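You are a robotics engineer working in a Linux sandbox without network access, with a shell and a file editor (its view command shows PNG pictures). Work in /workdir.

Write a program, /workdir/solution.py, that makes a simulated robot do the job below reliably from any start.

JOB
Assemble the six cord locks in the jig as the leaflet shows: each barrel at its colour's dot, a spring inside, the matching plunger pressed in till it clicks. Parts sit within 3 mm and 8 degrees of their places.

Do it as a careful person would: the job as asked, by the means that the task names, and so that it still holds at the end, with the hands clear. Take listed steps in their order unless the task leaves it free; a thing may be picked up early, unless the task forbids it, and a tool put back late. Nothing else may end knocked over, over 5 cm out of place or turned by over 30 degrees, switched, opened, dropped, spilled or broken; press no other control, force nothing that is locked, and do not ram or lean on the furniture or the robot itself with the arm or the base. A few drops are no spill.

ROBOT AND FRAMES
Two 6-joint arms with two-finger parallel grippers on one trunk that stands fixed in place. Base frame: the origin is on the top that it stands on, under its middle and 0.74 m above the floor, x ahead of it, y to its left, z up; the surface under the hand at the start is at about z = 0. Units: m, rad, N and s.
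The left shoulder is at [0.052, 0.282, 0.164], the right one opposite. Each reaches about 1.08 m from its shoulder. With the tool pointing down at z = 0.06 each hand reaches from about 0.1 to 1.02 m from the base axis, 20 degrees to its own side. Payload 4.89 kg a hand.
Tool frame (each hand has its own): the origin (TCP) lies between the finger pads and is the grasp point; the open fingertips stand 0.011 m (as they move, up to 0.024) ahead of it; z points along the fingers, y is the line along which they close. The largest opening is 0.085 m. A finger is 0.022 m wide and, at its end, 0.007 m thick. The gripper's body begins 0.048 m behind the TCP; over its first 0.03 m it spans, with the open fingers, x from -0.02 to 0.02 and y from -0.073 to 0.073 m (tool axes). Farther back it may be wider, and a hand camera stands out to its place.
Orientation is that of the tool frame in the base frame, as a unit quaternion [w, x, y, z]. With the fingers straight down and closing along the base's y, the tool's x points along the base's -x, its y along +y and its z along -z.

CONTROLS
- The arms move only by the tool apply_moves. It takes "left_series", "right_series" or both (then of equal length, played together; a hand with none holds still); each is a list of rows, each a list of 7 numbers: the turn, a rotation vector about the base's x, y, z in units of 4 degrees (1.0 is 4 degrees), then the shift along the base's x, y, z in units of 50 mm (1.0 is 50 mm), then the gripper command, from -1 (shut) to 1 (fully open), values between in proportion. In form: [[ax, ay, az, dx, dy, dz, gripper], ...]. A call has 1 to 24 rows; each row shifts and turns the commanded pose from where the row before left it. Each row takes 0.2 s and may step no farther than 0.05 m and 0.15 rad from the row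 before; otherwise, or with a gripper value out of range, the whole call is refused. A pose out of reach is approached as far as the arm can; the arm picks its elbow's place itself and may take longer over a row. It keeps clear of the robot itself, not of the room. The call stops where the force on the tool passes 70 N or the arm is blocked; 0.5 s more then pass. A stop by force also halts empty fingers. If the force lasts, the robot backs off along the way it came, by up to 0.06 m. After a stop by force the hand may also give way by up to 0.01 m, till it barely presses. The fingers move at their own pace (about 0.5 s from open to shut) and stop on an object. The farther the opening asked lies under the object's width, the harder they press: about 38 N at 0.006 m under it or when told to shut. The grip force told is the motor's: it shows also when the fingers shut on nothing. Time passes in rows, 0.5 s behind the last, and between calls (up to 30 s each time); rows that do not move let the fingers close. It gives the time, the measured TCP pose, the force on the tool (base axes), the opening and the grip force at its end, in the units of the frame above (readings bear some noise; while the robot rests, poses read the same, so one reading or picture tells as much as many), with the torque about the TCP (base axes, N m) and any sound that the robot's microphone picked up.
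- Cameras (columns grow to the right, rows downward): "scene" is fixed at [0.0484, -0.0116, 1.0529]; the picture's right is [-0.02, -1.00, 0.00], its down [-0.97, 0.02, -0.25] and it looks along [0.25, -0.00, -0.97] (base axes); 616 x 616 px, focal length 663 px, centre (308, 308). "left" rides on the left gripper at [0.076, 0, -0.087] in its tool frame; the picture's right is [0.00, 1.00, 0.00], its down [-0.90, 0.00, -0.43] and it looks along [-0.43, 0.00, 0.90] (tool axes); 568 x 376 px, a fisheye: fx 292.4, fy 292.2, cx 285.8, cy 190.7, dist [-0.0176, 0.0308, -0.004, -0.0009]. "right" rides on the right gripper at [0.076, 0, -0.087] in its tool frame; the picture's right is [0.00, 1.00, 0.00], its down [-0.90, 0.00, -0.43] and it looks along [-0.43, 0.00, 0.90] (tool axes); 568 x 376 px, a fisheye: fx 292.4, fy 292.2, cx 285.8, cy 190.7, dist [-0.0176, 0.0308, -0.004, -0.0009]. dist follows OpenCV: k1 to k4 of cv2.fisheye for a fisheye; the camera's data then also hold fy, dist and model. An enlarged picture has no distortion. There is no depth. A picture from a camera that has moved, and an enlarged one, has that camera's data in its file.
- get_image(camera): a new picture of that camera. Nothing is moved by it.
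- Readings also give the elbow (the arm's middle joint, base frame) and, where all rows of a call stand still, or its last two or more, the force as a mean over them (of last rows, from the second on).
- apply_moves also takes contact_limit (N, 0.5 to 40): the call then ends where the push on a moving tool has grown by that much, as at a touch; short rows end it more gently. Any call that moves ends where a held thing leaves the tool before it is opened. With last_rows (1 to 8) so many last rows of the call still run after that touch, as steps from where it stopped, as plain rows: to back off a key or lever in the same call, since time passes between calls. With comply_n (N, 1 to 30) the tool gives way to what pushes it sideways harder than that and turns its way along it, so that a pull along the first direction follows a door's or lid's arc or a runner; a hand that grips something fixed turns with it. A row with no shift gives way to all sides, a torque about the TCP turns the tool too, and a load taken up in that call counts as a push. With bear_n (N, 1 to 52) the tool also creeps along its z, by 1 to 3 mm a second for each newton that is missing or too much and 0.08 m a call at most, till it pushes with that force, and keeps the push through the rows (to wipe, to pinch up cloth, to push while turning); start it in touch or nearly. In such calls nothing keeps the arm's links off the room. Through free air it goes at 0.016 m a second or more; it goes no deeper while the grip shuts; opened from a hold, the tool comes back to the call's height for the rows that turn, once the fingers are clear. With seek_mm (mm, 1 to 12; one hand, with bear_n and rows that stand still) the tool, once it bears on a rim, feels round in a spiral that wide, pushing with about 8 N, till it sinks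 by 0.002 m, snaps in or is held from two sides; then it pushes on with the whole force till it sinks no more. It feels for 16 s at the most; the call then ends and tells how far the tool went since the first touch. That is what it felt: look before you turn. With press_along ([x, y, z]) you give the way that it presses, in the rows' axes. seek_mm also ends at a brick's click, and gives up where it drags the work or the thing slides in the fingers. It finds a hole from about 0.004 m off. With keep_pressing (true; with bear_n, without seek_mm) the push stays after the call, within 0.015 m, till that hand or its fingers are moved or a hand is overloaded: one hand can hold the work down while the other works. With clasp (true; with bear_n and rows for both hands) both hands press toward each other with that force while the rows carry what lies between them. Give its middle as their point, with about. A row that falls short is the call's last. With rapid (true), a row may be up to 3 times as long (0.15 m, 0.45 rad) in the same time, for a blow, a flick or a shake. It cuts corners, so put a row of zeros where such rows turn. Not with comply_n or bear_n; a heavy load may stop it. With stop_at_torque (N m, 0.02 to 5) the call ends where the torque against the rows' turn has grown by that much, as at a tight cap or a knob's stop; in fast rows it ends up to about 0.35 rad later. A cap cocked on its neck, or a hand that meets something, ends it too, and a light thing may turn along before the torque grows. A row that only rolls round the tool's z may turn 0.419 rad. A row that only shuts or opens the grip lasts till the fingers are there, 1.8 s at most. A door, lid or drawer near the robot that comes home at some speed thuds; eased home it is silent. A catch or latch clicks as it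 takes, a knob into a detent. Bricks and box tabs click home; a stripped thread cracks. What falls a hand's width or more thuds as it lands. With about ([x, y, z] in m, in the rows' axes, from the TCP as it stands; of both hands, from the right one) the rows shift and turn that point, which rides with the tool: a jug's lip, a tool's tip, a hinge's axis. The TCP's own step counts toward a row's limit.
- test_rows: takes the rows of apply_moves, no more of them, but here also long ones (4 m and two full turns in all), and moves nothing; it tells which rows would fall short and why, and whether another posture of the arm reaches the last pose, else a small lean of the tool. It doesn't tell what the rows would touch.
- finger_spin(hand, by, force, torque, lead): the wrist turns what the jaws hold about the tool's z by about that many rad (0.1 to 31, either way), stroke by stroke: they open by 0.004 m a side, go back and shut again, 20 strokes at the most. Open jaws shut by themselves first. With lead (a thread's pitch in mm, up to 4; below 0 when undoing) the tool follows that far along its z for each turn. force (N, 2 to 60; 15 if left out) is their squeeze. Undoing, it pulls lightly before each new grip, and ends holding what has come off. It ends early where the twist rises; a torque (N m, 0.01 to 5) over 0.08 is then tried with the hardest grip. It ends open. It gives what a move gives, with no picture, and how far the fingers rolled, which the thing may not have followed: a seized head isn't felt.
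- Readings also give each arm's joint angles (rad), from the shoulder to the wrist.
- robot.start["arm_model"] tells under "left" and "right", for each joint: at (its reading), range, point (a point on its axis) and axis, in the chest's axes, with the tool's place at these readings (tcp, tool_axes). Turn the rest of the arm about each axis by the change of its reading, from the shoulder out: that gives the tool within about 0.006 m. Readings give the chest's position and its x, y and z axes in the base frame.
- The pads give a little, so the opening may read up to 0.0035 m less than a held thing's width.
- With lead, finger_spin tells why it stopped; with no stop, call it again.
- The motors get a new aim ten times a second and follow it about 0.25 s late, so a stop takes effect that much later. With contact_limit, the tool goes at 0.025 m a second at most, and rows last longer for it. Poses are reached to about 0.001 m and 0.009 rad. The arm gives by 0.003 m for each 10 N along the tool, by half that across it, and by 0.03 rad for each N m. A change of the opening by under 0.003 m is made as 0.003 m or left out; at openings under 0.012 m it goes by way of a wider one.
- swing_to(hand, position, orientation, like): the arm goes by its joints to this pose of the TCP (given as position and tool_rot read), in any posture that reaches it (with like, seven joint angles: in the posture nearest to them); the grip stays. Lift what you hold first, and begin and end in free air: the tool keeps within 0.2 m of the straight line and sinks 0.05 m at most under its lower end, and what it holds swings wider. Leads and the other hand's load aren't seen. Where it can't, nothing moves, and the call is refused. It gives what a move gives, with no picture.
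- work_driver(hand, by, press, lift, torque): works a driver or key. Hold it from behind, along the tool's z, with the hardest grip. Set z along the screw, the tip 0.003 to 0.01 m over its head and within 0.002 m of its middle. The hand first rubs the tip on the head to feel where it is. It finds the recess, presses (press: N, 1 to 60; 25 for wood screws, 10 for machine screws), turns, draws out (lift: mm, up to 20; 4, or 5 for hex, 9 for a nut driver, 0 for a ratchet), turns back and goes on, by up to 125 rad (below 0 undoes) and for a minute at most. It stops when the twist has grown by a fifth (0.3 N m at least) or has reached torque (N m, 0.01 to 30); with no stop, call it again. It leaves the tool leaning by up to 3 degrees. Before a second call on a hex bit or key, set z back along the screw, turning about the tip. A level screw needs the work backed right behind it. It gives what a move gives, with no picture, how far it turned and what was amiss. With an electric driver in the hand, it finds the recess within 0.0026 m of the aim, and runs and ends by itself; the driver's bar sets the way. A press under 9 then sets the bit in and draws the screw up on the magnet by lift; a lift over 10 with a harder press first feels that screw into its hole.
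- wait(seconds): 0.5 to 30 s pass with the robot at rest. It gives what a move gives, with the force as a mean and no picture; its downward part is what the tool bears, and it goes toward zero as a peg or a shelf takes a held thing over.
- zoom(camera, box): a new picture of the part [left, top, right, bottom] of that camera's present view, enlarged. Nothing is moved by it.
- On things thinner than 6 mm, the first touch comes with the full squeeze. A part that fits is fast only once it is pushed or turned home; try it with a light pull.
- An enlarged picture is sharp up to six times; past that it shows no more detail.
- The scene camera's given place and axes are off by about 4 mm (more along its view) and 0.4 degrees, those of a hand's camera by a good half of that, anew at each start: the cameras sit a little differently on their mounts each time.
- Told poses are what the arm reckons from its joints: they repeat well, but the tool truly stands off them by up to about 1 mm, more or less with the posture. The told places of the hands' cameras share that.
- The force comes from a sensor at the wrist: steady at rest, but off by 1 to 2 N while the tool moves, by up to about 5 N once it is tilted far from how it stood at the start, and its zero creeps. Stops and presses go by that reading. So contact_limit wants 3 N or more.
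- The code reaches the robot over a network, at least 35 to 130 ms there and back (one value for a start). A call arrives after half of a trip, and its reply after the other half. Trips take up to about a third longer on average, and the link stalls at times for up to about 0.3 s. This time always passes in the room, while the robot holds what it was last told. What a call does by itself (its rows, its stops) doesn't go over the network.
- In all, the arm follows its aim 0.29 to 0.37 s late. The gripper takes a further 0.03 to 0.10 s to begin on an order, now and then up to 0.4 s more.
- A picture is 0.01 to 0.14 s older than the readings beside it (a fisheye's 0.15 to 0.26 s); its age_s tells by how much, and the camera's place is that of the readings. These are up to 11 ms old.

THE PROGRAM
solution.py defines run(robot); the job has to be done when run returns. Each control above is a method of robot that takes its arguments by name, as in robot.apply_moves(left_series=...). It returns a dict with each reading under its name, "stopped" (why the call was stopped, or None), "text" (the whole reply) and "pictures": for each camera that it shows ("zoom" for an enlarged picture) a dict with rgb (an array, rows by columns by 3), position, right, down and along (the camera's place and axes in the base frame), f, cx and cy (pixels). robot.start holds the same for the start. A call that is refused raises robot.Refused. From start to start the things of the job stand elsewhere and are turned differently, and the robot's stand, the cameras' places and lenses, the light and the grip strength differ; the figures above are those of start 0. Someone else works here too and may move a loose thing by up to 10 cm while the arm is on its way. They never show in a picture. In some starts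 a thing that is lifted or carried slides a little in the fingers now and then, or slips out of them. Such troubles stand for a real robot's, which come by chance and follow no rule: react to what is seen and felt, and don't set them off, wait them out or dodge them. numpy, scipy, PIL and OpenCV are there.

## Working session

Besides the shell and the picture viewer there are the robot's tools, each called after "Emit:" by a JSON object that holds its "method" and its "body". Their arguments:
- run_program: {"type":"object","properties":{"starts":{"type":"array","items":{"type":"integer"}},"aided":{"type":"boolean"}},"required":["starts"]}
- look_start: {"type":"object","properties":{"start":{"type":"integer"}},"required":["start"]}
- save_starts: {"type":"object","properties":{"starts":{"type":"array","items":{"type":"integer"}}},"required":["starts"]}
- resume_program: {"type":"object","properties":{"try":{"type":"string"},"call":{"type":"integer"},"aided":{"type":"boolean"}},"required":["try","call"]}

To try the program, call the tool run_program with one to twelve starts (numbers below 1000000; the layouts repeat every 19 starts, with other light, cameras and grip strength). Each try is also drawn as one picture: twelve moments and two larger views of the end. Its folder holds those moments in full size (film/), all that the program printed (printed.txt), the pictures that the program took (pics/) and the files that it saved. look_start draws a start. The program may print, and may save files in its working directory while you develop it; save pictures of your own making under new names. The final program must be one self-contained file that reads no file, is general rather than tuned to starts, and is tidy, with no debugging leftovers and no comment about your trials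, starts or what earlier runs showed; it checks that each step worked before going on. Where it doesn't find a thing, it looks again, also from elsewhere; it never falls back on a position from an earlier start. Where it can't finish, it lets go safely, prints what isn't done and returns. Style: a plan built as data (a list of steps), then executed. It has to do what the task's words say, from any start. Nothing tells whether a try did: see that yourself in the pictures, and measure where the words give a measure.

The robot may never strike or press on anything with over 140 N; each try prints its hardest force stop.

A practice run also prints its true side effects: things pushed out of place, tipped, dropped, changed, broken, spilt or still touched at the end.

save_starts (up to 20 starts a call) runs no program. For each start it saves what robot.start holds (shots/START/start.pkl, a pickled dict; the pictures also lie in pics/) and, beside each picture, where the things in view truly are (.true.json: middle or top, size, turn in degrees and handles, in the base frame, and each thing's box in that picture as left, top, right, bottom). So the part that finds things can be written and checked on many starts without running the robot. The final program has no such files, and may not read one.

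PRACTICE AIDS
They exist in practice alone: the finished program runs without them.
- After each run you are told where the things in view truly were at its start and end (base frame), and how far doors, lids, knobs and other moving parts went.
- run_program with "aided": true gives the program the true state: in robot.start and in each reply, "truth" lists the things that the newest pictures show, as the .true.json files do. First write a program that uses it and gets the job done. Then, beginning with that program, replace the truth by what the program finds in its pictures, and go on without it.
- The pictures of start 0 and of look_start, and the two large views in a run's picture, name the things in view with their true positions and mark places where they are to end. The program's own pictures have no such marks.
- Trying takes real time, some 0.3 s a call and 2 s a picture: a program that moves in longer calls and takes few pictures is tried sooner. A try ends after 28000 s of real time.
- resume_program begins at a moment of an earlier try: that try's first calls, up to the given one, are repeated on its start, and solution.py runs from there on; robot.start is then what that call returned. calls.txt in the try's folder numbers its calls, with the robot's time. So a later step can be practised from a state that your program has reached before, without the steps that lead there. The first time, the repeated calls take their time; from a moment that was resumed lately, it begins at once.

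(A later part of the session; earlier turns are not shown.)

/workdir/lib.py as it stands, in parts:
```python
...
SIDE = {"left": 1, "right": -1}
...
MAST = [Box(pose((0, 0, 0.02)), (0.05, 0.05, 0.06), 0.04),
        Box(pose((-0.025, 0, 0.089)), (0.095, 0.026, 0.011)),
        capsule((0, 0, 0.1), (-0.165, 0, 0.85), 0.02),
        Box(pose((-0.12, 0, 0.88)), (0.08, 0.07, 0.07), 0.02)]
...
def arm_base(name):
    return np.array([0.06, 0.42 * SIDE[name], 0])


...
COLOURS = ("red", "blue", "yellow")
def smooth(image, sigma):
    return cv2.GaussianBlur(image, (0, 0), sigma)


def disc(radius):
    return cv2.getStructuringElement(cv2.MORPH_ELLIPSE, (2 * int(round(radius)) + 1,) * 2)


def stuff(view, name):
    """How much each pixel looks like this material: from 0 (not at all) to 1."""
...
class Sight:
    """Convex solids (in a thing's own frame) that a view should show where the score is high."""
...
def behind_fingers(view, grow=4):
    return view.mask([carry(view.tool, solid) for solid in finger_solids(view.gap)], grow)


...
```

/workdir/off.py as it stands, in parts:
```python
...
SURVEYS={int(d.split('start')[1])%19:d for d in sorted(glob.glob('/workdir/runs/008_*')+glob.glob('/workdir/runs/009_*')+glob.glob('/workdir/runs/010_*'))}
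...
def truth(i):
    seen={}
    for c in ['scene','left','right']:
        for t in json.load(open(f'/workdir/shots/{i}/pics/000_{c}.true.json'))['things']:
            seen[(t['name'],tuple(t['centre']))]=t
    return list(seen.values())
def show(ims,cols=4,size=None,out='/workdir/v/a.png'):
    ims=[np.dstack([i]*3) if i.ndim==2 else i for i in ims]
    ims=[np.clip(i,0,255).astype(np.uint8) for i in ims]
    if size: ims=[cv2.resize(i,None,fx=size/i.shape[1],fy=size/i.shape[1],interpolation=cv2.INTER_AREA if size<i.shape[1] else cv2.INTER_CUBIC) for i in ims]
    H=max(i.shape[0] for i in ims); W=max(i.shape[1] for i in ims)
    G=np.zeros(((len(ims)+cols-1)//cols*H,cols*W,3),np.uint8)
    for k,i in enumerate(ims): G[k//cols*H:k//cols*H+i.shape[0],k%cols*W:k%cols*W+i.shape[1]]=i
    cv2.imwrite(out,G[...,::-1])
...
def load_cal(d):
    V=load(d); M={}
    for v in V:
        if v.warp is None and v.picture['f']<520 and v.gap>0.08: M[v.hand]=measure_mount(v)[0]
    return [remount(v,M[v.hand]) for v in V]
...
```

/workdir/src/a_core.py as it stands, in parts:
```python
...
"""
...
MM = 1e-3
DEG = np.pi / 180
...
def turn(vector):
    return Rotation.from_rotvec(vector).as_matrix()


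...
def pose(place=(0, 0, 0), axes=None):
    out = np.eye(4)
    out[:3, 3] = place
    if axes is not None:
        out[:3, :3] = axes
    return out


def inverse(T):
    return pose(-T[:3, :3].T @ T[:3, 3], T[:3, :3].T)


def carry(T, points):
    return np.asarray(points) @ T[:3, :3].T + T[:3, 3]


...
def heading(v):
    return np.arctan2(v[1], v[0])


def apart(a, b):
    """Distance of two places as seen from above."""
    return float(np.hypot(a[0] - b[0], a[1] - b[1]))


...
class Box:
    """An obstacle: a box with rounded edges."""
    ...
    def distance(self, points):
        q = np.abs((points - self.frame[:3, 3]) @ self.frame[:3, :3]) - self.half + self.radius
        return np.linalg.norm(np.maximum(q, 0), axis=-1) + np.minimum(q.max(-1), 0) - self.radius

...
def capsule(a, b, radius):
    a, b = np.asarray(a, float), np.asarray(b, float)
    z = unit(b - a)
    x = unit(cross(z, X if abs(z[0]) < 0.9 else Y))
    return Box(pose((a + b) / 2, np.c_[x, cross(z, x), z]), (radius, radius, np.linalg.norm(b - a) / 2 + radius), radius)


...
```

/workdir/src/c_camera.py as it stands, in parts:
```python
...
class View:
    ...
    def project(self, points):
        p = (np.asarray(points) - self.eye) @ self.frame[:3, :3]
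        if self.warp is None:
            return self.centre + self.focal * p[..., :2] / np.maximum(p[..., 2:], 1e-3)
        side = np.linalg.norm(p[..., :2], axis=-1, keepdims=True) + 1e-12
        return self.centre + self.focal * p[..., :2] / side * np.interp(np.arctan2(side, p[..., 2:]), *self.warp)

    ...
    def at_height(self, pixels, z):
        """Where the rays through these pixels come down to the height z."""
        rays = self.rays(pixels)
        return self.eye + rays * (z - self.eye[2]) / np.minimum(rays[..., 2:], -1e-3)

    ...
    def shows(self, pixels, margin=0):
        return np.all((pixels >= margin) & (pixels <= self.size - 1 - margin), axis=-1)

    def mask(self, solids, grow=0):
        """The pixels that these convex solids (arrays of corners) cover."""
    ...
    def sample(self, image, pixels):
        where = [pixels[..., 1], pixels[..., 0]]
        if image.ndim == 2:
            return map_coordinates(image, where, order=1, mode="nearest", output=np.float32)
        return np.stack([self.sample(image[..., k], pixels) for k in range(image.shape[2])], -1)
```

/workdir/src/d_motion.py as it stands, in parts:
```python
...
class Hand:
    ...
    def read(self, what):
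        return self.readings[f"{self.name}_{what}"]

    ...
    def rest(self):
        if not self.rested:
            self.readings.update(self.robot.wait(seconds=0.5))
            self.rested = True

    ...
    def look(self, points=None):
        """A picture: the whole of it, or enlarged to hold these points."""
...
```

View /workdir/v/a.png

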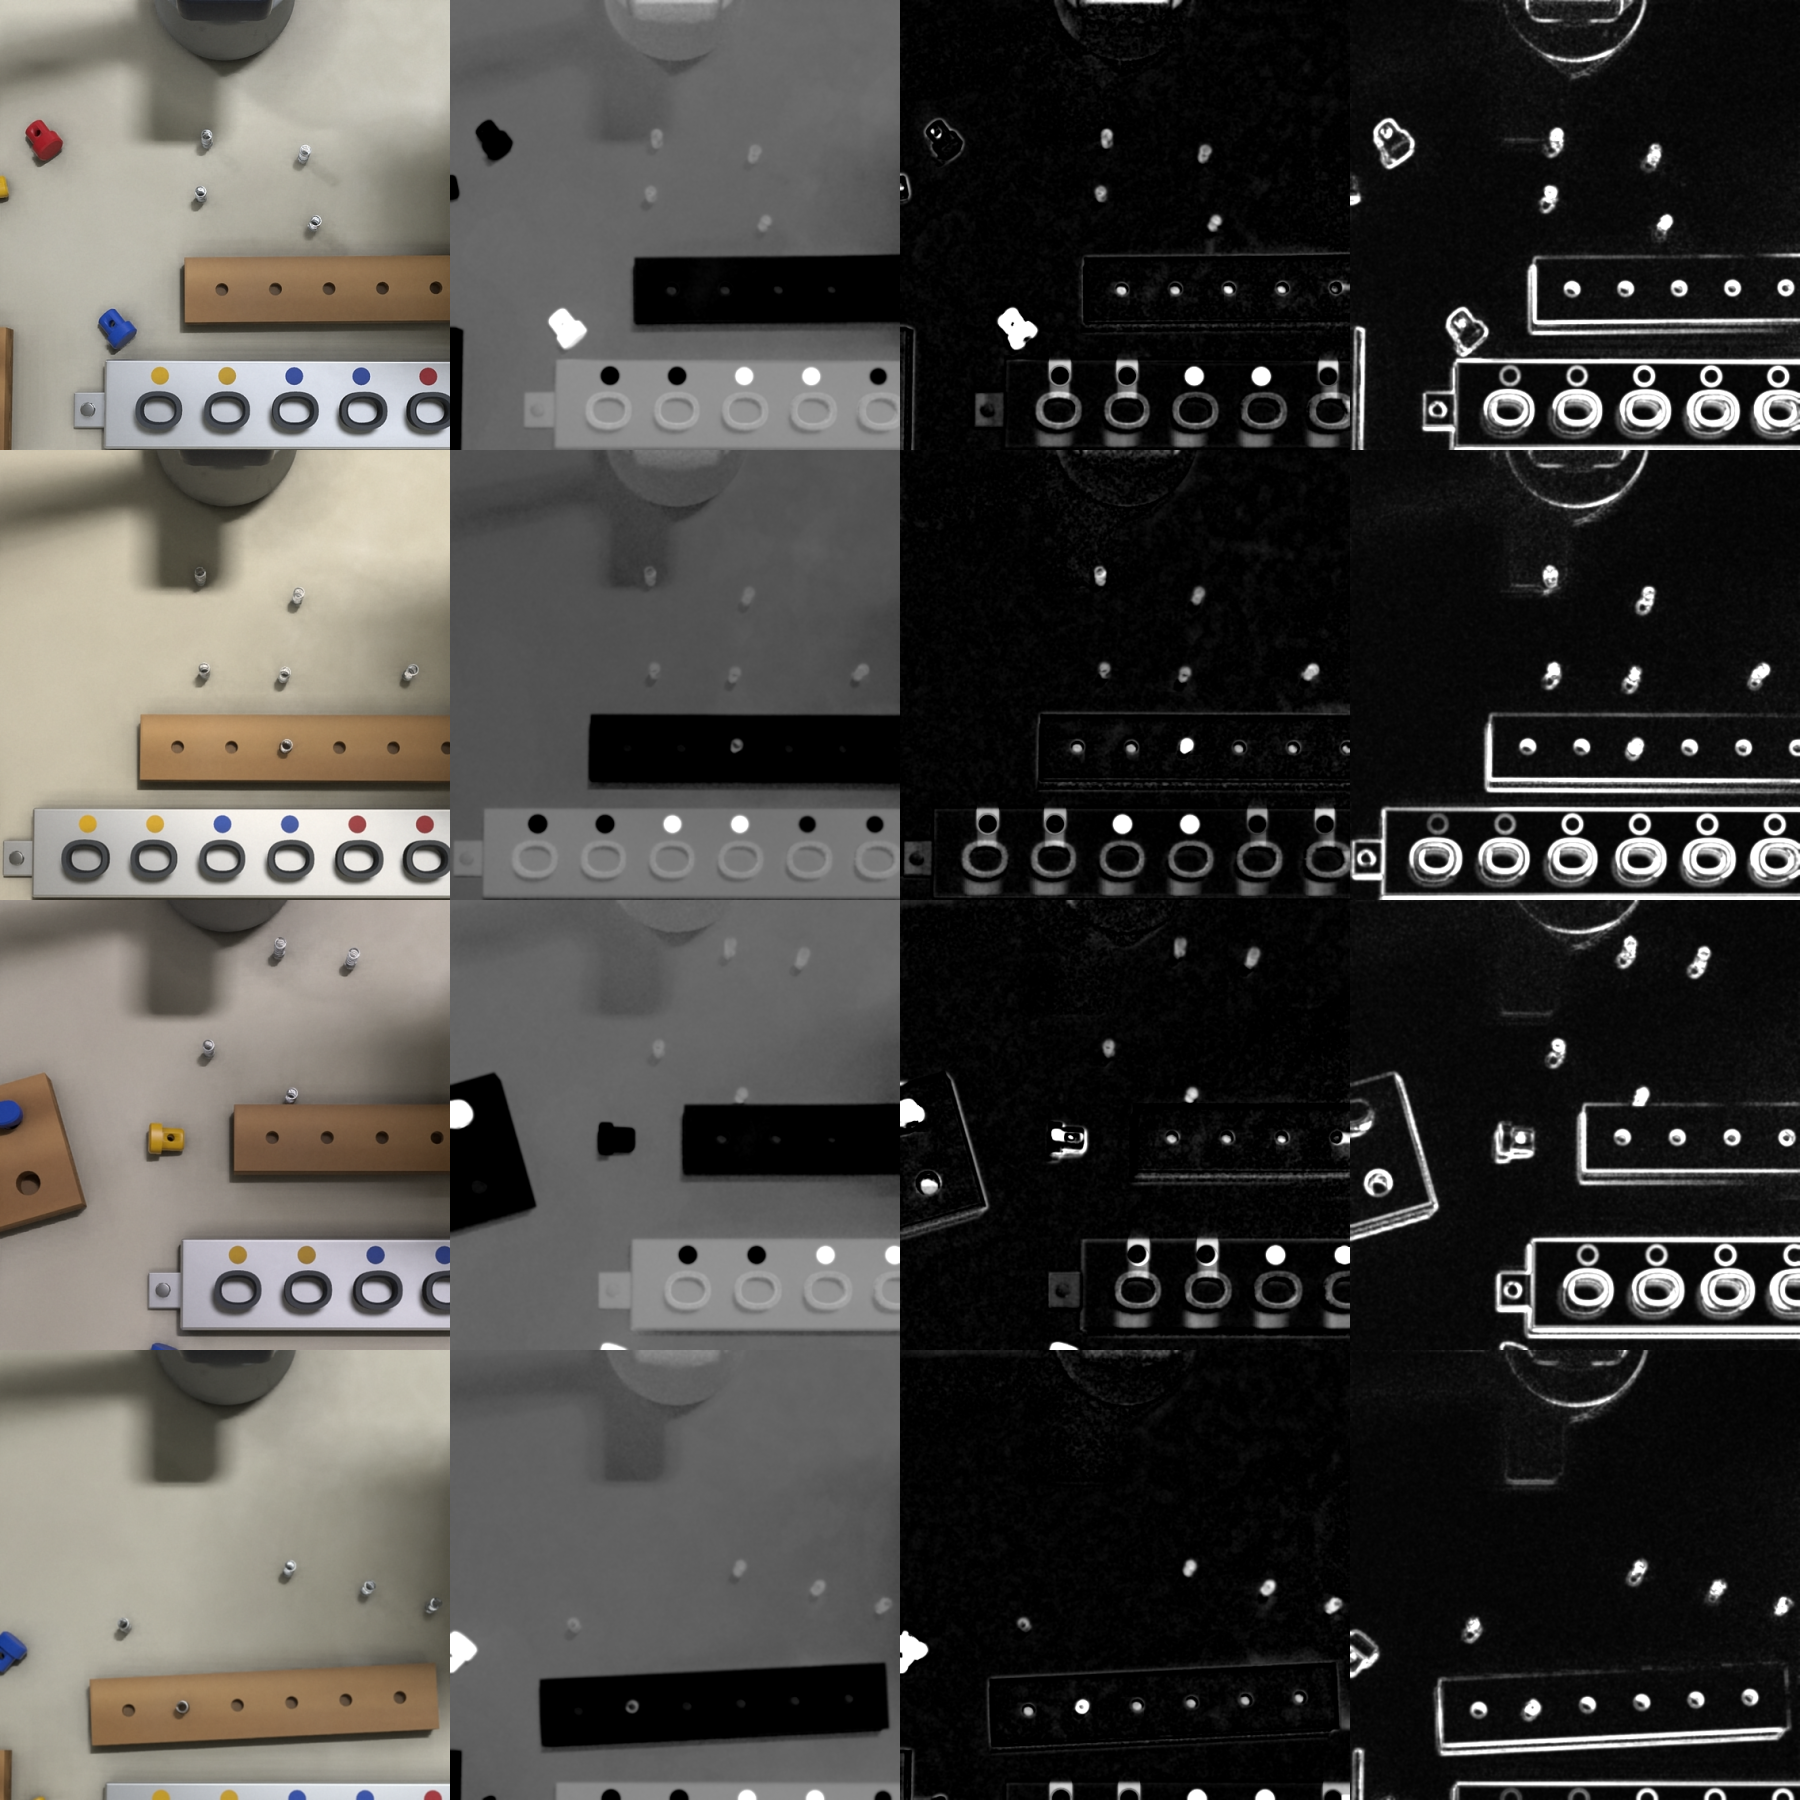

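```bash
cd /workdir && cat > src/f_parts.py <<'E'


# ---------------------------------------------------------------- the parts

def oval(long, short, *heights, power=2.5):
    """The corners of an upright oval prism; sizes in mm."""
    angle = np.linspace(0, 2 * np.pi, 32, endpoint=False)
    ring = np.c_[np.cos(angle), np.sin(angle)]
    ring = np.sign(ring) * abs(ring) ** (2 / power) * [long / 2, short / 2]
    return np.vstack([np.c_[ring, np.full(len(ring), z)] for z in heights]) * MM


def tipped(angle, roll=0):
    """A part with its top tipped toward +x by this many degrees, after a roll about its axis."""
    return turn(Y * angle * DEG) @ turn(Z * roll * DEG)


@dataclass(eq=False)
class Kind:
    """A sort of part.  In its own frame z points up as assembled and x along the oval's length."""
    name: str
    solids: list
    half: np.ndarray
    rests: list
    racked: float
    seated: float

    def height(self, axes):
        """How high its middle lies over what it rests on."""
        return -np.min(np.vstack(self.solids) @ axes[2])


BARREL = Kind("barrel", [oval(19.9, 14.9, -13.2, 13.4)], np.array([10, 7.5, 13.5]) * MM,
              [tipped(0), tipped(90, 90), tipped(90)], racked=17.5 * MM, seated=25.5 * MM)
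SPRING = Kind("spring", [oval(8, 8, -8, 8, power=2)], np.array([4, 4, 8]) * MM,
              [tipped(0), tipped(90, 90)], racked=17 * MM, seated=22 * MM)
PLUNGER = Kind("plunger", [np.vstack([oval(18.5, 13.5, 11.5), oval(19.9, 14.9, 10.8, 3.5)]),
                           np.vstack([oval(14.5, 9.4, 3.5, -10.2), oval(12, 7, -11.5)])], np.array([10, 7.5, 11.5]) * MM,
               [tipped(80, 90), tipped(78), tipped(180), tipped(0)], racked=16.5 * MM, seated=41.5 * MM)


@dataclass(eq=False)
class Part:
    """A part and its pose.  It shows only above its floor; a sure one needs no closer look."""
    kind: Kind
    colour: str
    pose: np.ndarray
    floor: float = 0.0
    sure: bool = False
    quality: float = 0.0

    @property
    def place(self):
        return self.pose[:3, 3]

    @property
    def upright(self):
        return self.pose[2, 2] > 0.95

    def solids(self):
        """What shows of it, in the base frame."""
        return [np.maximum(carry(self.pose, solid), [-9, -9, self.floor]) for solid in self.kind.solids]

    def box(self):
        return Box(self.pose, self.kind.half, 0.4 * self.kind.half.min())

    def sight(self, view, score, hidden=None):
        return Sight(view, [carry(inverse(self.pose), solid) for solid in self.solids()], score, hidden)

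    def __str__(self):
        return f"{self.colour} {self.kind.name}"


def wire(view, grey):
    """How much each pixel looks like a spring: finely textured and, off grey things, bluer than its ground."""
    mm = MM * view.scale(view.focus)
    rgb = view.rgb.astype(np.float32)
    light = np.log(rgb.sum(-1) + 60)
    texture = smooth(abs(smooth(light, max(0.6, 0.1 * mm)) - smooth(light, max(1.4, 0.3 * mm))), 0.4 * mm)
    rgb = smooth(rgb, max(1.0, 0.25 * mm))
    cool = (rgb[..., 2] - rgb[..., :2].mean(-1)) / (rgb.sum(-1) + 12)
    bluer = cool - cv2.morphologyEx(smooth(cool, mm), cv2.MORPH_OPEN, np.ones((int(13 * mm) | 1,) * 2))
    steel = np.minimum(np.minimum((bluer - 0.003) / 0.01, (cool + 0.1) / 0.04), (texture - 0.003) / 0.005)
    steel = cv2.morphologyEx(np.clip(steel, 0, 1), cv2.MORPH_CLOSE, disc(2.5 * mm))
    if grey.any():
        coil = cv2.morphologyEx(np.clip((texture - 0.01) / 0.015, 0, 1), cv2.MORPH_OPEN, disc(2.5 * mm))
        steel = np.where(grey, coil, steel)
    return steel


def match(view, score, hidden, guesses, reach):
    """Slides each guessed part over the score, up to reach.  Returns the one that explains most of it."""
    scale = view.scale(guesses[0].place)
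    shrink = min(1.0, 2000 / scale)
    slide, half = int(reach * scale * shrink), int(0.02 * scale * shrink)

    def crop(image, middle):
        to_crop = np.c_[np.eye(2) * shrink, slide + half - middle * shrink]
        return cv2.warpAffine(image, to_crop, (2 * (slide + half) + 1,) * 2)

    middle = view.project(guesses[0].place)
    gain = crop(((2 * score - 1) * (hidden == 0)).astype(np.float32), middle)
    best = (-np.inf,)
    for guess in guesses:
        stamp = np.zeros((2 * half + 1,) * 2, np.uint8)
        own = view.project(guess.place)
        for solid in guess.solids():
            hull = cv2.convexHull(((view.project(solid) - own) * shrink + half).astype(np.float32))
            cv2.fillConvexPoly(stamp, np.round(hull * 8).astype(np.int32), 1, cv2.LINE_8, 3)
        _, top, _, at = cv2.minMaxLoc(cv2.matchTemplate(gain, stamp.astype(np.float32), cv2.TM_CCORR))
        top *= 1 if guess.sure else 0.93
        if top > best[0]:
            best = top, guess, middle + (np.array(at) - slide) / shrink, top / max(1, stamp.sum())
    _, guess, pixel, quality = best
    return replace(guess, pose=pose(view.at_height(pixel, guess.place[2]), guess.pose[:3, :3]), quality=quality)
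E
sed -i 's/^from dataclasses import dataclass, field/from dataclasses import dataclass, field, replace\nfrom itertools import combinations, product/' src/a_core.py
cat > src/g_table.py <<'E'


# ---------------------------------------------------------------- what stands on the table

PITCH, SEAT_COUNT = 0.045, 6
PLATE_TOP, RING_TOP, RING_OFFSET, RACK_TOP, TRAY_FLOOR = 0.012, 0.022, 0.023, 0.016, 0.004
DOTS = np.array([[0, (k - 2.5) * PITCH, PLATE_TOP] for k in range(SEAT_COUNT)])
TRAY_PLACES = np.array([[x * PITCH, y * PITCH, BARREL.racked] for x in (-1, 0, 1) for y in (-0.5, 0.5)])
LEAFLET_ICONS = np.array([[x, y + 0.038 * k, z] for x, y, z in ((0.066, 0.08, 0.113), (0.132, -0.055, 0.227))
                          for k in range(3)])
RACKS = {PLUNGER: (0.15, 0.09), SPRING: (0.23, 0.044)}
TABLE_NEAR, TABLE_FAR, TABLE_SIDE = -0.06, 0.7, 0.66


def block(frame, x, y, length, width, height, radius=0.0):
    """A box that stands on the table at (x, y) of the frame."""
    return Box(frame @ pose((x, y, height / 2)), np.array([length, width, height]) / 2, radius)


def blobs(mask):
    """The middles and pixel counts of a mask's patches."""
    _, _, stats, middles = cv2.connectedComponentsWithStats(mask.astype(np.uint8))
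    return zip(middles[1:], stats[1:, cv2.CC_STAT_AREA])


def spots(views, colours, z, least, most):
    """Where patches of these colours lie if they are at the height z; least and most are areas in square mm."""
    found = []
    for view, colour in product(views, colours):
        for pixel, count in blobs(stuff(view, colour) > 0.3):
            if count > 12:
                point = view.at_height(pixel, z)
                if least < count / (MM * view.scale(point)) ** 2 < most:
                    found.append(point)
    return np.reshape(found, (-1, 3))


def constellation(model, seen, slack, needed):
    """The pose on the table that lays the model's points on most of their spots, or None."""
    model, seen = model[:, 0] + 1j * model[:, 1], [s[:, 0] + 1j * s[:, 1] for s in seen]
    best, best_score = None, 0
    for i, j in combinations(range(len(model)), 2):
        spans = seen[j][None] - seen[i][:, None]
        for a, b in np.argwhere(abs(abs(spans) - abs(model[j] - model[i])) < slack):
            laid = seen[i][a] + (model - model[i]) * np.exp(1j * np.angle(spans[a, b] / (model[j] - model[i])))
            nearest = np.array([s[np.argmin(abs(s - p))] if len(s) else np.inf for s, p in zip(seen, laid)])
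            hit = abs(nearest - laid) < slack
            score = np.sum(1 - 0.5 * abs(nearest - laid)[hit] / slack)
            if hit.sum() >= needed and score > best_score:
                best, best_score = (model[hit], nearest[hit]), score
    if best is None:
        return None
    own, found = best
    yaw = np.angle(np.sum((found - found.mean()) * np.conj(own - own.mean())))
    origin = found.mean() - own.mean() * np.exp(1j * yaw)
    return pose((origin.real, origin.imag, 0), turn(Z * yaw))


def mean_stuff(views, name, points):
    """A material's score at these points, as a mean over the views that show them."""
    total, count = np.zeros(points.shape[:-1]), np.zeros(points.shape[:-1])
    for view in views:
        pixels = view.project(points)
        shown = view.shows(pixels, 2)
        shown[shown] = view.sample(behind_fingers(view), pixels[shown]) < 0.5
        total[shown] += view.sample(stuff(view, name), pixels[shown])
        count += shown
    return total / np.maximum(count, 1)


@dataclass(eq=False)
class Seat:
    """A ring of the jig, the colour of its dot and the kinds of parts that are in it."""
    index: int
    colour: str
    holds: list = field(default_factory=list)

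    def frame(self, jig, kind):
        """The pose of a part of this kind when it is home."""
        return jig @ pose((RING_OFFSET, DOTS[self.index, 1], kind.seated), turn(Z * np.pi / 2))

    def __str__(self):
        return f"seat {self.index + 1} ({self.colour})"


class Table:
    """All that is known of the things on the table."""

    def __init__(self):
        self.jig = self.leaflet = self.tray = None
        self.racks, self.seats, self.parts = {}, [], []

    def find_leaflet(self, views):
        seen = [spots(views, [colour], icon[2], 70, 400) for icon, colour in zip(LEAFLET_ICONS, 2 * COLOURS)]
        frame = constellation(LEAFLET_ICONS, seen, 10 * MM, 5)
        if frame is not None:
            self.leaflet = Box(frame @ pose(axes=turn(Y * 30 * DEG)) @ pose((0.075, 0, 0.15)), np.array([0.078, 0.213, 0.158]))

    def find_jig(self, views):
        row = constellation(DOTS, [spots(views, COLOURS, PLATE_TOP, 60, 170)] * SEAT_COUNT, 3 * MM, SEAT_COUNT)
        if row is not None:
            rings = np.vstack([oval(21, 26, RING_TOP / MM) + [RING_OFFSET, y, 0] for y in DOTS[:, 1]])
            self.jig = max((row, row @ pose(axes=turn(Z * np.pi))), key=lambda T: mean_stuff(views, "dark", carry(T, rings)).mean())
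            scores = [mean_stuff(views, colour, carry(self.jig, DOTS)) for colour in COLOURS]
            self.seats = [Seat(k, COLOURS[best]) for k, best in enumerate(np.argmax(scores, 0))]

    def find_racks(self, views):
        cell = 2 * MM
        grid = np.stack(np.meshgrid(np.arange(0, TABLE_FAR, cell), np.arange(-TABLE_SIDE, TABLE_SIDE, cell), RACK_TOP), -1)[:, :, 0]
        wood = cv2.morphologyEx(np.uint8(mean_stuff(views, "wood", grid) > 0.55), cv2.MORPH_OPEN, disc(2))
        for contour in cv2.findContours(wood, cv2.RETR_EXTERNAL, cv2.CHAIN_APPROX_SIMPLE)[0]:
            corners = cv2.boxPoints(cv2.minAreaRect(contour)) * cell + grid[0, 0, :2]
            short, long = sorted((corners[1] - corners[0], corners[2] - corners[1]), key=np.linalg.norm)
            for kind, size in RACKS.items():
                if np.allclose([np.linalg.norm(long), np.linalg.norm(short)], size, atol=0.014):
                    self.racks[kind] = block(pose((*corners.mean(0), 0), turn(Z * heading(long))), 0, 0, *size, RACK_TOP)

    def find_tray(self, views):
        seen = [p for p in spots(views, COLOURS, BARREL.racked, 200, 650) if self.support(p) == 0]
        frame = constellation(TRAY_PLACES, [np.reshape(seen, (-1, 3))] * len(TRAY_PLACES), 5 * MM, 5)
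        if frame is not None:
            self.tray = frame

    def jig_boxes(self):
        return [block(self.jig, 0.019, 0, 0.058, 0.298, PLATE_TOP), block(self.jig, 0.019, 0, 0.024, 0.338, 3 * MM),
                *(block(self.jig, 0.019, y, 0.01, 0.01, 6 * MM) for y in (-0.159, 0.159))]

    def tray_boxes(self):
        if self.tray is None:
            return []
        return [block(self.tray, 0, 0, 0.18, 0.13, TRAY_FLOOR),
                *(block(self.tray, x, 0, 0.005, 0.13, 0.012) for x in (-0.0875, 0.0875)),
                *(block(self.tray, 0, y, 0.18, 0.005, 0.012) for y in (-0.0625, 0.0625))]

    def rings(self):
        return [block(self.jig, RING_OFFSET, y, 0.025, 0.03, RING_TOP, 2 * MM) for y in DOTS[:, 1]]

    def seated(self):
        return [Part(kind, seat.colour, seat.frame(self.jig, kind), RING_TOP)
                for seat in self.seats for kind in seat.holds if kind is not SPRING]

    def obstacles(self, but=None):
        """All that a hand could run into, the table's top included."""
        boxes = [Box(pose((0, 0, -0.5)), np.array([2, 2, 0.5])), *self.racks.values(), *self.tray_boxes()]
        boxes += [self.leaflet] if self.leaflet else []
        boxes += self.jig_boxes() + self.rings() if self.seats else []
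        return boxes + [part.box() for part in self.parts + self.seated() if part is not but]

    def support(self, point):
        """The height of the flat top on which a thing at this place would rest."""
        tops = self.jig_boxes()[:2] + self.tray_boxes()[:1] + list(self.racks.values())
        return max([2 * box.half[2] for box in tops if box.distance(np.array([point[0], point[1], MM])) < 0], default=0)

    def evidence(self, view, colour):
        """The score for parts of this colour in a view, and the mask of what in it is no loose part."""
        mm = MM * view.scale(view.focus)
        stands = [capsule(arm_base(name), arm_base(name) + 0.2 * Z, 0.06) for name in SIDE]
        solids = [box.corners() for box in stands + MAST[1:2] + ([self.leaflet] if self.leaflet else [])]
        solids += [oval(92, 92, 0, 80, power=2)]
        solids += [solid for part in self.seated() for solid in part.solids()]
        dots = [carry(self.jig, oval(12, 12, 0, power=2) + DOTS[seat.index]) for seat in self.seats if colour in (seat.colour, "steel")]
        hidden = behind_fingers(view) | view.mask(solids + dots, int(2 * mm))
        if colour in COLOURS:
            return stuff(view, colour), hidden
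        rings = [carry(self.jig, oval(25, 30, PLATE_TOP / MM, RING_TOP / MM) + [RING_OFFSET, y, 0]) for y in DOTS[:, 1]]
        painted = np.max([stuff(view, name) for name in COLOURS], 0) > 0.4
        hidden |= view.mask(rings, int(mm)) | cv2.dilate(np.uint8(painted), disc(1.5 * mm))
        return wire(view, view.mask([box.corners() for box in self.jig_boxes() + self.tray_boxes()], int(2 * mm))), hidden

    def guesses(self, view, pixel, kind, colour):
        """The ways in which a part of this kind could rest so as to show at this pixel."""
        floor = self.support(view.at_height(pixel, 0.018))
        ways = [(axes, floor + kind.height(axes), False) for axes in kind.rests]
        if kind in self.racks and self.racks[kind].distance(view.at_height(pixel, 0.022) - 0.01 * Z) < 0:
            ways = [(tipped(0), kind.racked, True), *ways]
        elif (kind, floor) in ((BARREL, TRAY_FLOOR), (SPRING, 0)):
            ways[0] = (*ways[0][:2], True)
        for axes, z, usual in ways:
            level = abs(axes[2, 2]) > 0.95
            count = (1 if kind is SPRING else 10) if level else (24 if kind is PLUNGER else 12)
            for yaw in np.linspace(0, np.pi * (2 if count == 24 else 1), count, endpoint=False):
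                yield Part(kind, colour, pose(view.at_height(pixel, z), turn(Z * yaw) @ axes), floor, usual)

    def detect(self, view, colour):
        """The loose parts of this colour that a view shows."""
        score, hidden = self.evidence(view, colour)
        kinds, least = ([BARREL, PLUNGER], 130) if colour in COLOURS else ([SPRING], 25)
        left, found = score * (hidden == 0), []
        for pixel, count in blobs(left > 0.5):
            point = view.at_height(pixel, 0.01)
            scale = view.scale(point)
            area = count / (MM * scale) ** 2
            on_table = TABLE_NEAR < point[0] < TABLE_FAR and abs(point[1]) < TABLE_SIDE
            while least < area < 1300 and on_table and view.shows(pixel, 0.012 * scale):
                guesses = [guess for kind in kinds for guess in self.guesses(view, pixel, kind, colour)]
                part = match(view, left, hidden, guesses, np.sqrt(area) * MM * 0.6)
                if part.quality < 0.35:
                    break
                covered = view.mask(part.solids(), int(MM * scale))
                left, area = left * (covered == 0), area - covered.sum() / (MM * scale) ** 2
                found.append(part)
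        return found

    def notice(self, view):
        """Adds the parts that a view shows to the known ones."""
        for colour in (*COLOURS, "steel"):
            for part in self.detect(view, colour):
                same = [known for known in self.parts if known.colour == colour and apart(known.place, part.place) < 8 * MM]
                if all(part.quality > known.quality for known in same):
                    self.parts = [known for known in self.parts if known not in same] + [part]
E
cat >> off.py <<'E'
def surveyed(i):
    A=load_cal(SURVEYS[i]); V=[v for v in A if v.warp is None and v.picture['f']>700]
    tb=Table(); tb.find_leaflet([v for v in A if v.warp is not None]); tb.find_jig(V); tb.find_racks(V); tb.find_tray(V)
    for v in V: tb.notice(v)
    return tb,A,V
def merged_truth(i):
    out=[]
    for t in truth(i):
        if not any(np.linalg.norm(np.subtract(t['centre'],o['centre']))<0.003 for o in out): out.append(t)
    return out
E
cat > t1.py <<'E'
exec(open('off.py').read())
TB={}
for i in sorted(SURVEYS):
    t=time.time(); tb,A,V=surveyed(i); t=time.time()-t
    msg=[]; used=set(); errs=[]
    for q in merged_truth(i):
        if not any(k in q['name'] for k in('barrel','spring','plunger')): continue
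        c=[p for p in tb.parts if apart(p.place,q['centre'])<0.008]
        if not c: msg.append(f"MISS {q['name']} {q['centre']}"); continue
        p=c[0]; used.add(p); errs.append(apart(p.place,q['centre'])*1000)
        if p.kind.name not in q['name'] or abs(p.place[2]-q['centre'][2])>0.0025: msg.append(f"WRONG {q['name']} {q['centre']} {p} z{p.place[2]:.3f} zz{p.pose[2,2]:.1f} q{p.quality:.2f}")
    for p in tb.parts:
        if p not in used: msg.append(f"EXTRA {p} {p.place} q{p.quality:.2f} {p.sure}")
    print(i,f'{t:.1f}s',''.join(s.colour[0] for s in tb.seats),'leaf',tb.leaflet is not None,'racks',len(tb.racks),'tray',tb.tray is not None,len(tb.parts),f'maxerr {max(errs):.1f} minq',{k.name:round(min([p.quality for p in used if p.kind is k]),2) for k in(BARREL,SPRING,PLUNGER)})
    for m in msg: print('    ',m)
E
python3 t1.py
```

```text
0 3.0s yybbrr leaf True racks 2 tray True 21 maxerr 2.8 minq {'barrel': np.float64(0.73), 'spring': np.float64(0.59), 'plunger': np.float64(0.73)}
     EXTRA steel spring [ 0.079 -0.488  0.004] q0.39 False
     EXTRA yellow plunger [ 0.359 -0.198  0.007] q0.89 False
     EXTRA steel spring [ 0.335 -0.183  0.007] q0.67 False
     EXTRA steel spring [0.092 0.028 0.008] q0.62 True
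     EXTRA steel spring [0.282 0.162 0.008] q0.36 False
1 2.8s yybbrr leaf True racks 2 tray True 21 maxerr 1.7 minq {'barrel': np.float64(0.58), 'spring': np.float64(0.58), 'plunger': np.float64(0.74)}
     EXTRA steel spring [ 0.094 -0.161  0.008] q0.72 True
     EXTRA steel spring [ 0.274 -0.179  0.004] q0.55 False
     EXTRA yellow plunger [ 0.502 -0.24   0.007] q0.72 False
     EXTRA steel spring [0.175 0.137 0.004] q0.35 False
     EXTRA steel spring [0.3   0.274 0.012] q0.37 False
2 2.6s yybbrr leaf True racks 2 tray True 24 maxerr 2.7 minq {'barrel': np.float64(0.74), 'spring': np.float64(0.55), 'plunger': np.float64(0.4)}
     WRONG red barrel [0.239, 0.463, 0.018] red plunger z0.016 zz1.0 q0.73
     WRONG yellow barrel [0.218, 0.423, 0.018] yellow plunger z0.016 zz-1.0 q0.40
     WRONG yellow barrel [0.237, 0.363, 0.018] yellow plunger z0.016 zz1.0 q0.49
     EXTRA steel spring [ 0.321 -0.512  0.004] q0.49 False
     EXTRA steel spring [ 0.347 -0.512  0.004] q0.41 False
     EXTRA steel spring [ 0.276 -0.512  0.004] q0.52 False
     EXTRA steel spring [0.062 0.037 0.008] q0.63 True
     EXTRA steel spring [0.069 0.085 0.008] q0.72 True
     EXTRA steel spring [0.073 0.296 0.004] q0.70 False
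     EXTRA steel spring [0.075 0.279 0.004] q0.41 False
     EXTRA steel spring [0.057 0.329 0.004] q0.71 False
3 2.9s yybbrr leaf True racks 2 tray True 26 maxerr 4.4 minq {'barrel': np.float64(0.62), 'spring': np.float64(0.82), 'plunger': np.float64(0.58)}
     WRONG red barrel [0.41, 0.304, 0.018] red plunger z0.016 zz1.0 q0.83
     MISS barrel tray [0.429, 0.257, 0.006]
     EXTRA steel spring [ 0.075 -0.492  0.004] q0.67 False
     EXTRA steel spring [ 0.327 -0.184  0.004] q0.46 False
     EXTRA steel spring [0.114 0.023 0.008] q0.74 True
     EXTRA steel spring [ 0.146 -0.052  0.008] q0.71 True
     EXTRA steel spring [0.156 0.041 0.008] q0.67 True
     EXTRA steel spring [ 0.177 -0.066  0.008] q0.65 True
     EXTRA steel spring [0.371 0.305 0.008] q0.75 False
     EXTRA steel spring [0.373 0.331 0.008] q0.74 False
     EXTRA steel spring [0.499 0.309 0.008] q0.78 False
     EXTRA steel spring [0.501 0.33  0.008] q0.78 False
     EXTRA steel spring [0.342 0.119 0.007] q0.50 False
     EXTRA steel spring [0.344 0.095 0.016] q0.38 False
4 2.9s yybbrr leaf True racks 2 tray True 23 maxerr 2.4 minq {'barrel': np.float64(0.65), 'spring': np.float64(0.64), 'plunger': np.float64(0.65)}
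     WRONG yellow barrel [0.273, 0.341, 0.018] yellow plunger z0.016 zz1.0 q0.65
     EXTRA yellow plunger [ 0.183 -0.282  0.007] q0.81 False
     EXTRA yellow plunger [ 0.412 -0.095  0.007] q0.79 False
     EXTRA steel spring [ 0.388 -0.287  0.008] q0.38 True
     EXTRA steel spring [0.062 0.304 0.004] q0.54 False
     EXTRA steel spring [0.219 0.409 0.008] q0.63 False
     EXTRA steel spring [0.37  0.299 0.008] q0.48 False
     EXTRA steel spring [0.366 0.318 0.008] q0.44 False
5 3.0s yybbrr leaf True racks 2 tray True 23 maxerr 3.3 minq {'barrel': np.float64(0.76), 'spring': np.float64(0.63), 'plunger': np.float64(0.75)}
     WRONG red barrel [0.327, 0.355, 0.018] red plunger z0.016 zz1.0 q0.86
     WRONG yellow barrel [0.284, 0.342, 0.018] yellow plunger z0.016 zz1.0 q0.80
     WRONG yellow barrel [0.34, 0.312, 0.018] yellow plunger z0.016 zz1.0 q0.75
     EXTRA steel spring [ 0.298 -0.132  0.016] q0.61 False
     EXTRA steel spring [ 0.326 -0.116  0.004] q0.63 False
     EXTRA yellow plunger [ 0.338 -0.112  0.007] q0.81 False
     EXTRA steel spring [ 0.086 -0.064  0.008] q0.71 True
     EXTRA steel spring [0.059 0.301 0.004] q0.90 False
     EXTRA steel spring [0.07  0.283 0.004] q0.64 False
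     EXTRA steel spring [0.223 0.407 0.008] q0.49 False
6 2.8s yybbrr leaf True racks 2 tray True 22 maxerr 2.1 minq {'barrel': np.float64(0.51), 'spring': np.float64(0.66), 'plunger': np.float64(0.7)}
     WRONG red barrel [0.331, 0.316, 0.018] red plunger z0.016 zz1.0 q0.87
     WRONG yellow barrel [0.286, 0.321, 0.018] yellow plunger z0.016 zz1.0 q0.72
     EXTRA steel spring [ 0.298 -0.13   0.007] q0.57 False
     EXTRA steel spring [ 0.091 -0.083  0.008] q0.62 True
     EXTRA steel spring [ 0.103 -0.034  0.008] q0.89 True
     EXTRA steel spring [0.373 0.317 0.008] q0.49 False
     EXTRA steel spring [0.375 0.336 0.008] q0.44 False
     EXTRA steel spring [0.256 0.401 0.008] q0.40 False
     EXTRA steel spring [0.367 0.255 0.008] q0.38 False
7 2.7s yybbrr leaf True racks 2 tray True 25 maxerr 3.4 minq {'barrel': np.float64(0.69), 'spring': np.float64(0.54), 'plunger': np.float64(0.63)}
     WRONG yellow barrel [0.227, 0.349, 0.018] yellow plunger z0.016 zz1.0 q0.64
     EXTRA steel spring [ 0.279 -0.13   0.008] q0.41 True
     EXTRA yellow plunger [ 0.352 -0.16   0.007] q0.70 False
     EXTRA steel spring [ 0.297 -0.13   0.016] q0.37 False
     EXTRA steel spring [ 0.1   -0.016  0.008] q0.75 True
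     EXTRA steel spring [0.323 0.35  0.008] q0.51 False
     EXTRA steel spring [0.31  0.325 0.008] q0.49 False
     EXTRA steel spring [0.226 0.436 0.008] q0.78 False
     EXTRA steel spring [0.304 0.314 0.008] q0.56 False
     EXTRA steel spring [0.295 0.297 0.008] q0.53 False
8 2.5s yybbrr leaf True racks 2 tray True 19 maxerr 2.9 minq {'barrel': np.float64(0.6), 'spring': np.float64(0.45), 'plunger': np.float64(0.65)}
     WRONG yellow barrel [0.215, 0.353, 0.018] yellow plunger z0.016 zz1.0 q0.65
     WRONG yellow barrel [0.27, 0.321, 0.018] yellow plunger z0.016 zz1.0 q0.67
     EXTRA yellow plunger [ 0.37  -0.365  0.007] q0.77 False
     EXTRA yellow plunger [ 0.438 -0.173  0.007] q0.73 False
     EXTRA steel spring [0.082 0.298 0.004] q0.53 False
9 2.4s yybbrr leaf True racks 2 tray True 18 maxerr 2.5 minq {'barrel': np.float64(0.77), 'spring': np.float64(0.85), 'plunger': np.float64(0.46)}
     WRONG blue barrel [0.242, 0.332, 0.018] blue plunger z0.016 zz1.0 q0.82
     WRONG yellow barrel [0.232, 0.376, 0.018] yellow plunger z0.016 zz-1.0 q0.55
     WRONG yellow barrel [0.286, 0.343, 0.018] yellow plunger z0.016 zz1.0 q0.46
     MISS spring holder [0.145, 0.07, 0.007]
     EXTRA steel spring [0.038 0.114 0.008] q0.51 True
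     EXTRA steel spring [ 0.066 -0.07   0.008] q0.88 True
     EXTRA steel spring [0.074 0.116 0.008] q0.67 True
     EXTRA steel spring [0.036 0.16  0.008] q0.38 True
     EXTRA steel spring [0.091 0.203 0.008] q0.71 True
10 2.7s yybbrr leaf True racks 2 tray True 21 maxerr 2.6 minq {'barrel': np.float64(0.43), 'spring': np.float64(0.48), 'plunger': np.float64(0.69)}
     EXTRA steel spring [ 0.281 -0.23   0.008] q0.78 True
     EXTRA yellow plunger [ 0.386 -0.348  0.007] q0.78 False
     EXTRA steel spring [ 0.077 -0.086  0.008] q0.65 True
     EXTRA steel spring [0.321 0.315 0.008] q0.52 False
     EXTRA steel spring [0.321 0.3   0.012] q0.43 False
11 2.7s yybbrr leaf True racks 2 tray True 25 maxerr 2.5 minq {'barrel': np.float64(0.54), 'spring': np.float64(0.68), 'plunger': np.float64(0.71)}
     MISS barrel tray [0.229, 0.308, 0.006]
     EXTRA steel spring [ 0.172 -0.343  0.004] q0.52 False
     EXTRA steel spring [ 0.227 -0.15   0.008] q0.88 True
     EXTRA steel spring [ 0.322 -0.147  0.016] q0.72 False
     EXTRA steel spring [ 0.322 -0.168  0.016] q0.65 False
     EXTRA steel spring [0.065 0.027 0.008] q0.62 True
     EXTRA steel spring [ 0.128 -0.039  0.008] q0.61 True
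     EXTRA steel spring [0.141 0.008 0.008] q0.53 True
     EXTRA steel spring [0.299 0.331 0.008] q0.49 False
     EXTRA steel spring [0.296 0.313 0.008] q0.46 False
     EXTRA steel spring [0.29  0.288 0.008] q0.39 False
     EXTRA steel spring [0.291 0.12  0.007] q0.48 False
12 2.7s yybbrr leaf True racks 2 tray True 26 maxerr 3.2 minq {'barrel': np.float64(0.68), 'spring': np.float64(0.63), 'plunger': np.float64(0.68)}
     WRONG red barrel [0.223, 0.369, 0.018] red plunger z0.016 zz1.0 q0.80
     WRONG small spring [0.278, -0.022, 0.008] steel spring z0.004 zz0.0 q0.67
     EXTRA yellow plunger [ 0.097 -0.282  0.016] q0.94 True
     EXTRA steel spring [ 0.238 -0.13   0.007] q0.69 False
     EXTRA yellow plunger [ 0.344 -0.109  0.007] q0.81 False
     EXTRA steel spring [ 0.116 -0.027  0.004] q0.57 False
     EXTRA steel spring [0.311 0.358 0.008] q0.40 False
     EXTRA steel spring [0.31  0.331 0.008] q0.39 False
     EXTRA steel spring [0.309 0.313 0.008] q0.47 False
     EXTRA steel spring [0.309 0.283 0.008] q0.41 False
     EXTRA steel spring [0.309 0.297 0.012] q0.42 False
     EXTRA steel spring [0.295 0.232 0.012] q0.47 False
13 2.7s yybbrr leaf True racks 2 tray True 24 maxerr 1.9 minq {'barrel': np.float64(0.5), 'spring': np.float64(0.4), 'plunger': np.float64(0.72)}
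     WRONG blue barrel [0.296, 0.274, 0.018] blue plunger z0.016 zz1.0 q0.84
     EXTRA steel spring [ 0.19  -0.374  0.004] q0.43 False
     EXTRA yellow plunger [ 0.342 -0.233  0.007] q0.70 False
     EXTRA yellow plunger [ 0.406 -0.303  0.007] q0.83 False
     EXTRA steel spring [ 0.332 -0.18   0.007] q0.39 False
     EXTRA steel spring [0.331 0.304 0.004] q0.41 False
     EXTRA steel spring [0.047 0.281 0.004] q0.53 False
     EXTRA steel spring [0.29  0.18  0.008] q0.36 False
     EXTRA steel spring [0.35  0.119 0.007] q0.35 False
14 2.6s yybbrr leaf True racks 2 tray True 21 maxerr 3.4 minq {'barrel': np.float64(0.67), 'spring': np.float64(0.49), 'plunger': np.float64(0.37)}
     WRONG yellow barrel [0.209, 0.402, 0.018] yellow plunger z0.016 zz-1.0 q0.37
     EXTRA steel spring [ 0.109 -0.012  0.008] q0.80 True
     EXTRA steel spring [0.119 0.055 0.008] q0.74 True
     EXTRA steel spring [0.072 0.318 0.004] q0.62 False
     EXTRA steel spring [0.195 0.467 0.008] q0.68 False
     EXTRA steel spring [0.201 0.482 0.008] q0.42 False
     EXTRA steel spring [0.113 0.214 0.008] q0.78 True
15 2.7s yybbrr leaf True racks 2 tray True 24 maxerr 3.4 minq {'barrel': np.float64(0.71), 'spring': np.float64(0.6), 'plunger': np.float64(0.75)}
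     WRONG yellow barrel [0.393, 0.33, 0.018] yellow plunger z0.016 zz1.0 q0.82
     EXTRA steel spring [ 0.16  -0.561  0.004] q0.46 False
     EXTRA steel spring [ 0.076 -0.489  0.004] q0.49 False
     EXTRA yellow plunger [ 0.251 -0.275  0.017] q0.95 True
     EXTRA yellow plunger [ 0.4   -0.047  0.007] q0.61 False
     EXTRA steel spring [0.322 0.466 0.008] q0.53 False
     EXTRA steel spring [0.07  0.275 0.004] q0.59 False
     EXTRA steel spring [0.433 0.311 0.008] q0.69 False
     EXTRA steel spring [0.434 0.331 0.008] q0.68 False
16 2.7s yybbrr leaf True racks 2 tray True 23 maxerr 1.3 minq {'barrel': np.float64(0.62), 'spring': np.float64(0.56), 'plunger': np.float64(0.7)}
     EXTRA yellow plunger [ 0.368 -0.459  0.007] q0.80 False
     EXTRA yellow plunger [ 0.442 -0.247  0.007] q0.77 False
     EXTRA steel spring [ 0.337 -0.182  0.016] q0.58 False
     EXTRA steel spring [0.292 0.189 0.008] q0.53 False
     EXTRA steel spring [0.279 0.214 0.008] q0.52 False
     EXTRA steel spring [0.285 0.203 0.012] q0.59 False
     EXTRA steel spring [0.347 0.119 0.007] q0.48 False
17 2.9s yybbrr leaf True racks 2 tray True 25 maxerr 5.7 minq {'barrel': np.float64(0.71), 'spring': np.float64(0.36), 'plunger': np.float64(0.53)}
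     WRONG yellow barrel [0.222, 0.322, 0.018] yellow plunger z0.016 zz1.0 q0.63
     WRONG small spring [0.331, 0.032, 0.008] steel spring z0.004 zz0.0 q0.36
     WRONG yellow barrel [0.267, 0.277, 0.018] yellow plunger z0.016 zz1.0 q0.53
     MISS plunger holder [0.222, -0.311, 0.008]
     EXTRA steel spring [ 0.162 -0.3    0.02 ] q0.79 False
     EXTRA steel spring [ 0.286 -0.13   0.007] q0.80 False
     EXTRA steel spring [ 0.303 -0.131  0.016] q0.42 False
     EXTRA steel spring [0.088 0.029 0.008] q0.65 True
     EXTRA steel spring [ 0.108 -0.015  0.008] q0.88 True
     EXTRA steel spring [0.067 0.295 0.004] q0.48 False
     EXTRA steel spring [0.077 0.318 0.004] q0.47 False
     EXTRA steel spring [0.1   0.179 0.008] q0.78 True
     EXTRA steel spring [0.128 0.16  0.008] q0.79 True
     EXTRA steel spring [0.308 0.268 0.008] q0.37 False
     EXTRA steel spring [0.298 0.171 0.007] q0.35 False
18 2.8s yybbrr leaf True racks 2 tray True 23 maxerr 3.3 minq {'barrel': np.float64(0.73), 'spring': np.float64(0.56), 'plunger': np.float64(0.51)}
     MISS yellow barrel [0.244, 0.412, 0.018]
     WRONG yellow barrel [0.256, 0.349, 0.018] yellow plunger z0.016 zz-1.0 q0.51
     EXTRA yellow plunger [ 0.367 -0.359  0.007] q0.79 False
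     EXTRA steel spring [ 0.334 -0.139  0.004] q0.70 False
     EXTRA yellow plunger [ 0.335 -0.124  0.007] q0.74 False
     EXTRA steel spring [0.235 0.468 0.008] q0.80 False
     EXTRA steel spring [0.222 0.45  0.008] q0.75 False
     EXTRA steel spring [0.287 0.321 0.008] q0.61 False
     EXTRA steel spring [0.305 0.346 0.008] q0.53 False
     EXTRA steel spring [0.296 0.334 0.012] q0.37 False
```

```bash
cd /workdir && cat > t1.py <<'E'
exec(open('off.py').read())
ims=[]
for i in (2,9,18,14):
    A=load_cal(SURVEYS[i]); V=[v for v in A if v.warp is None and v.picture['f']>700]
    m=np.mean([t['centre'] for t in merged_truth(i) if t['name'].endswith('barrel')],0)
    v=min(V,key=lambda v:np.abs(v.project(m)-284).max()); c=np.clip(v.project(m).astype(int),130,438); s=(slice(c[1]-130,c[1]+130),slice(c[0]-130,c[0]+130))
    ims+=[(255*(v.rgb[s]/255)**0.6),np.dstack([stuff(v,'red'),stuff(v,'yellow'),stuff(v,'blue')])[s]*255]
show(ims,4,400)
E
python3 t1.py
```

```text
(no output)
```

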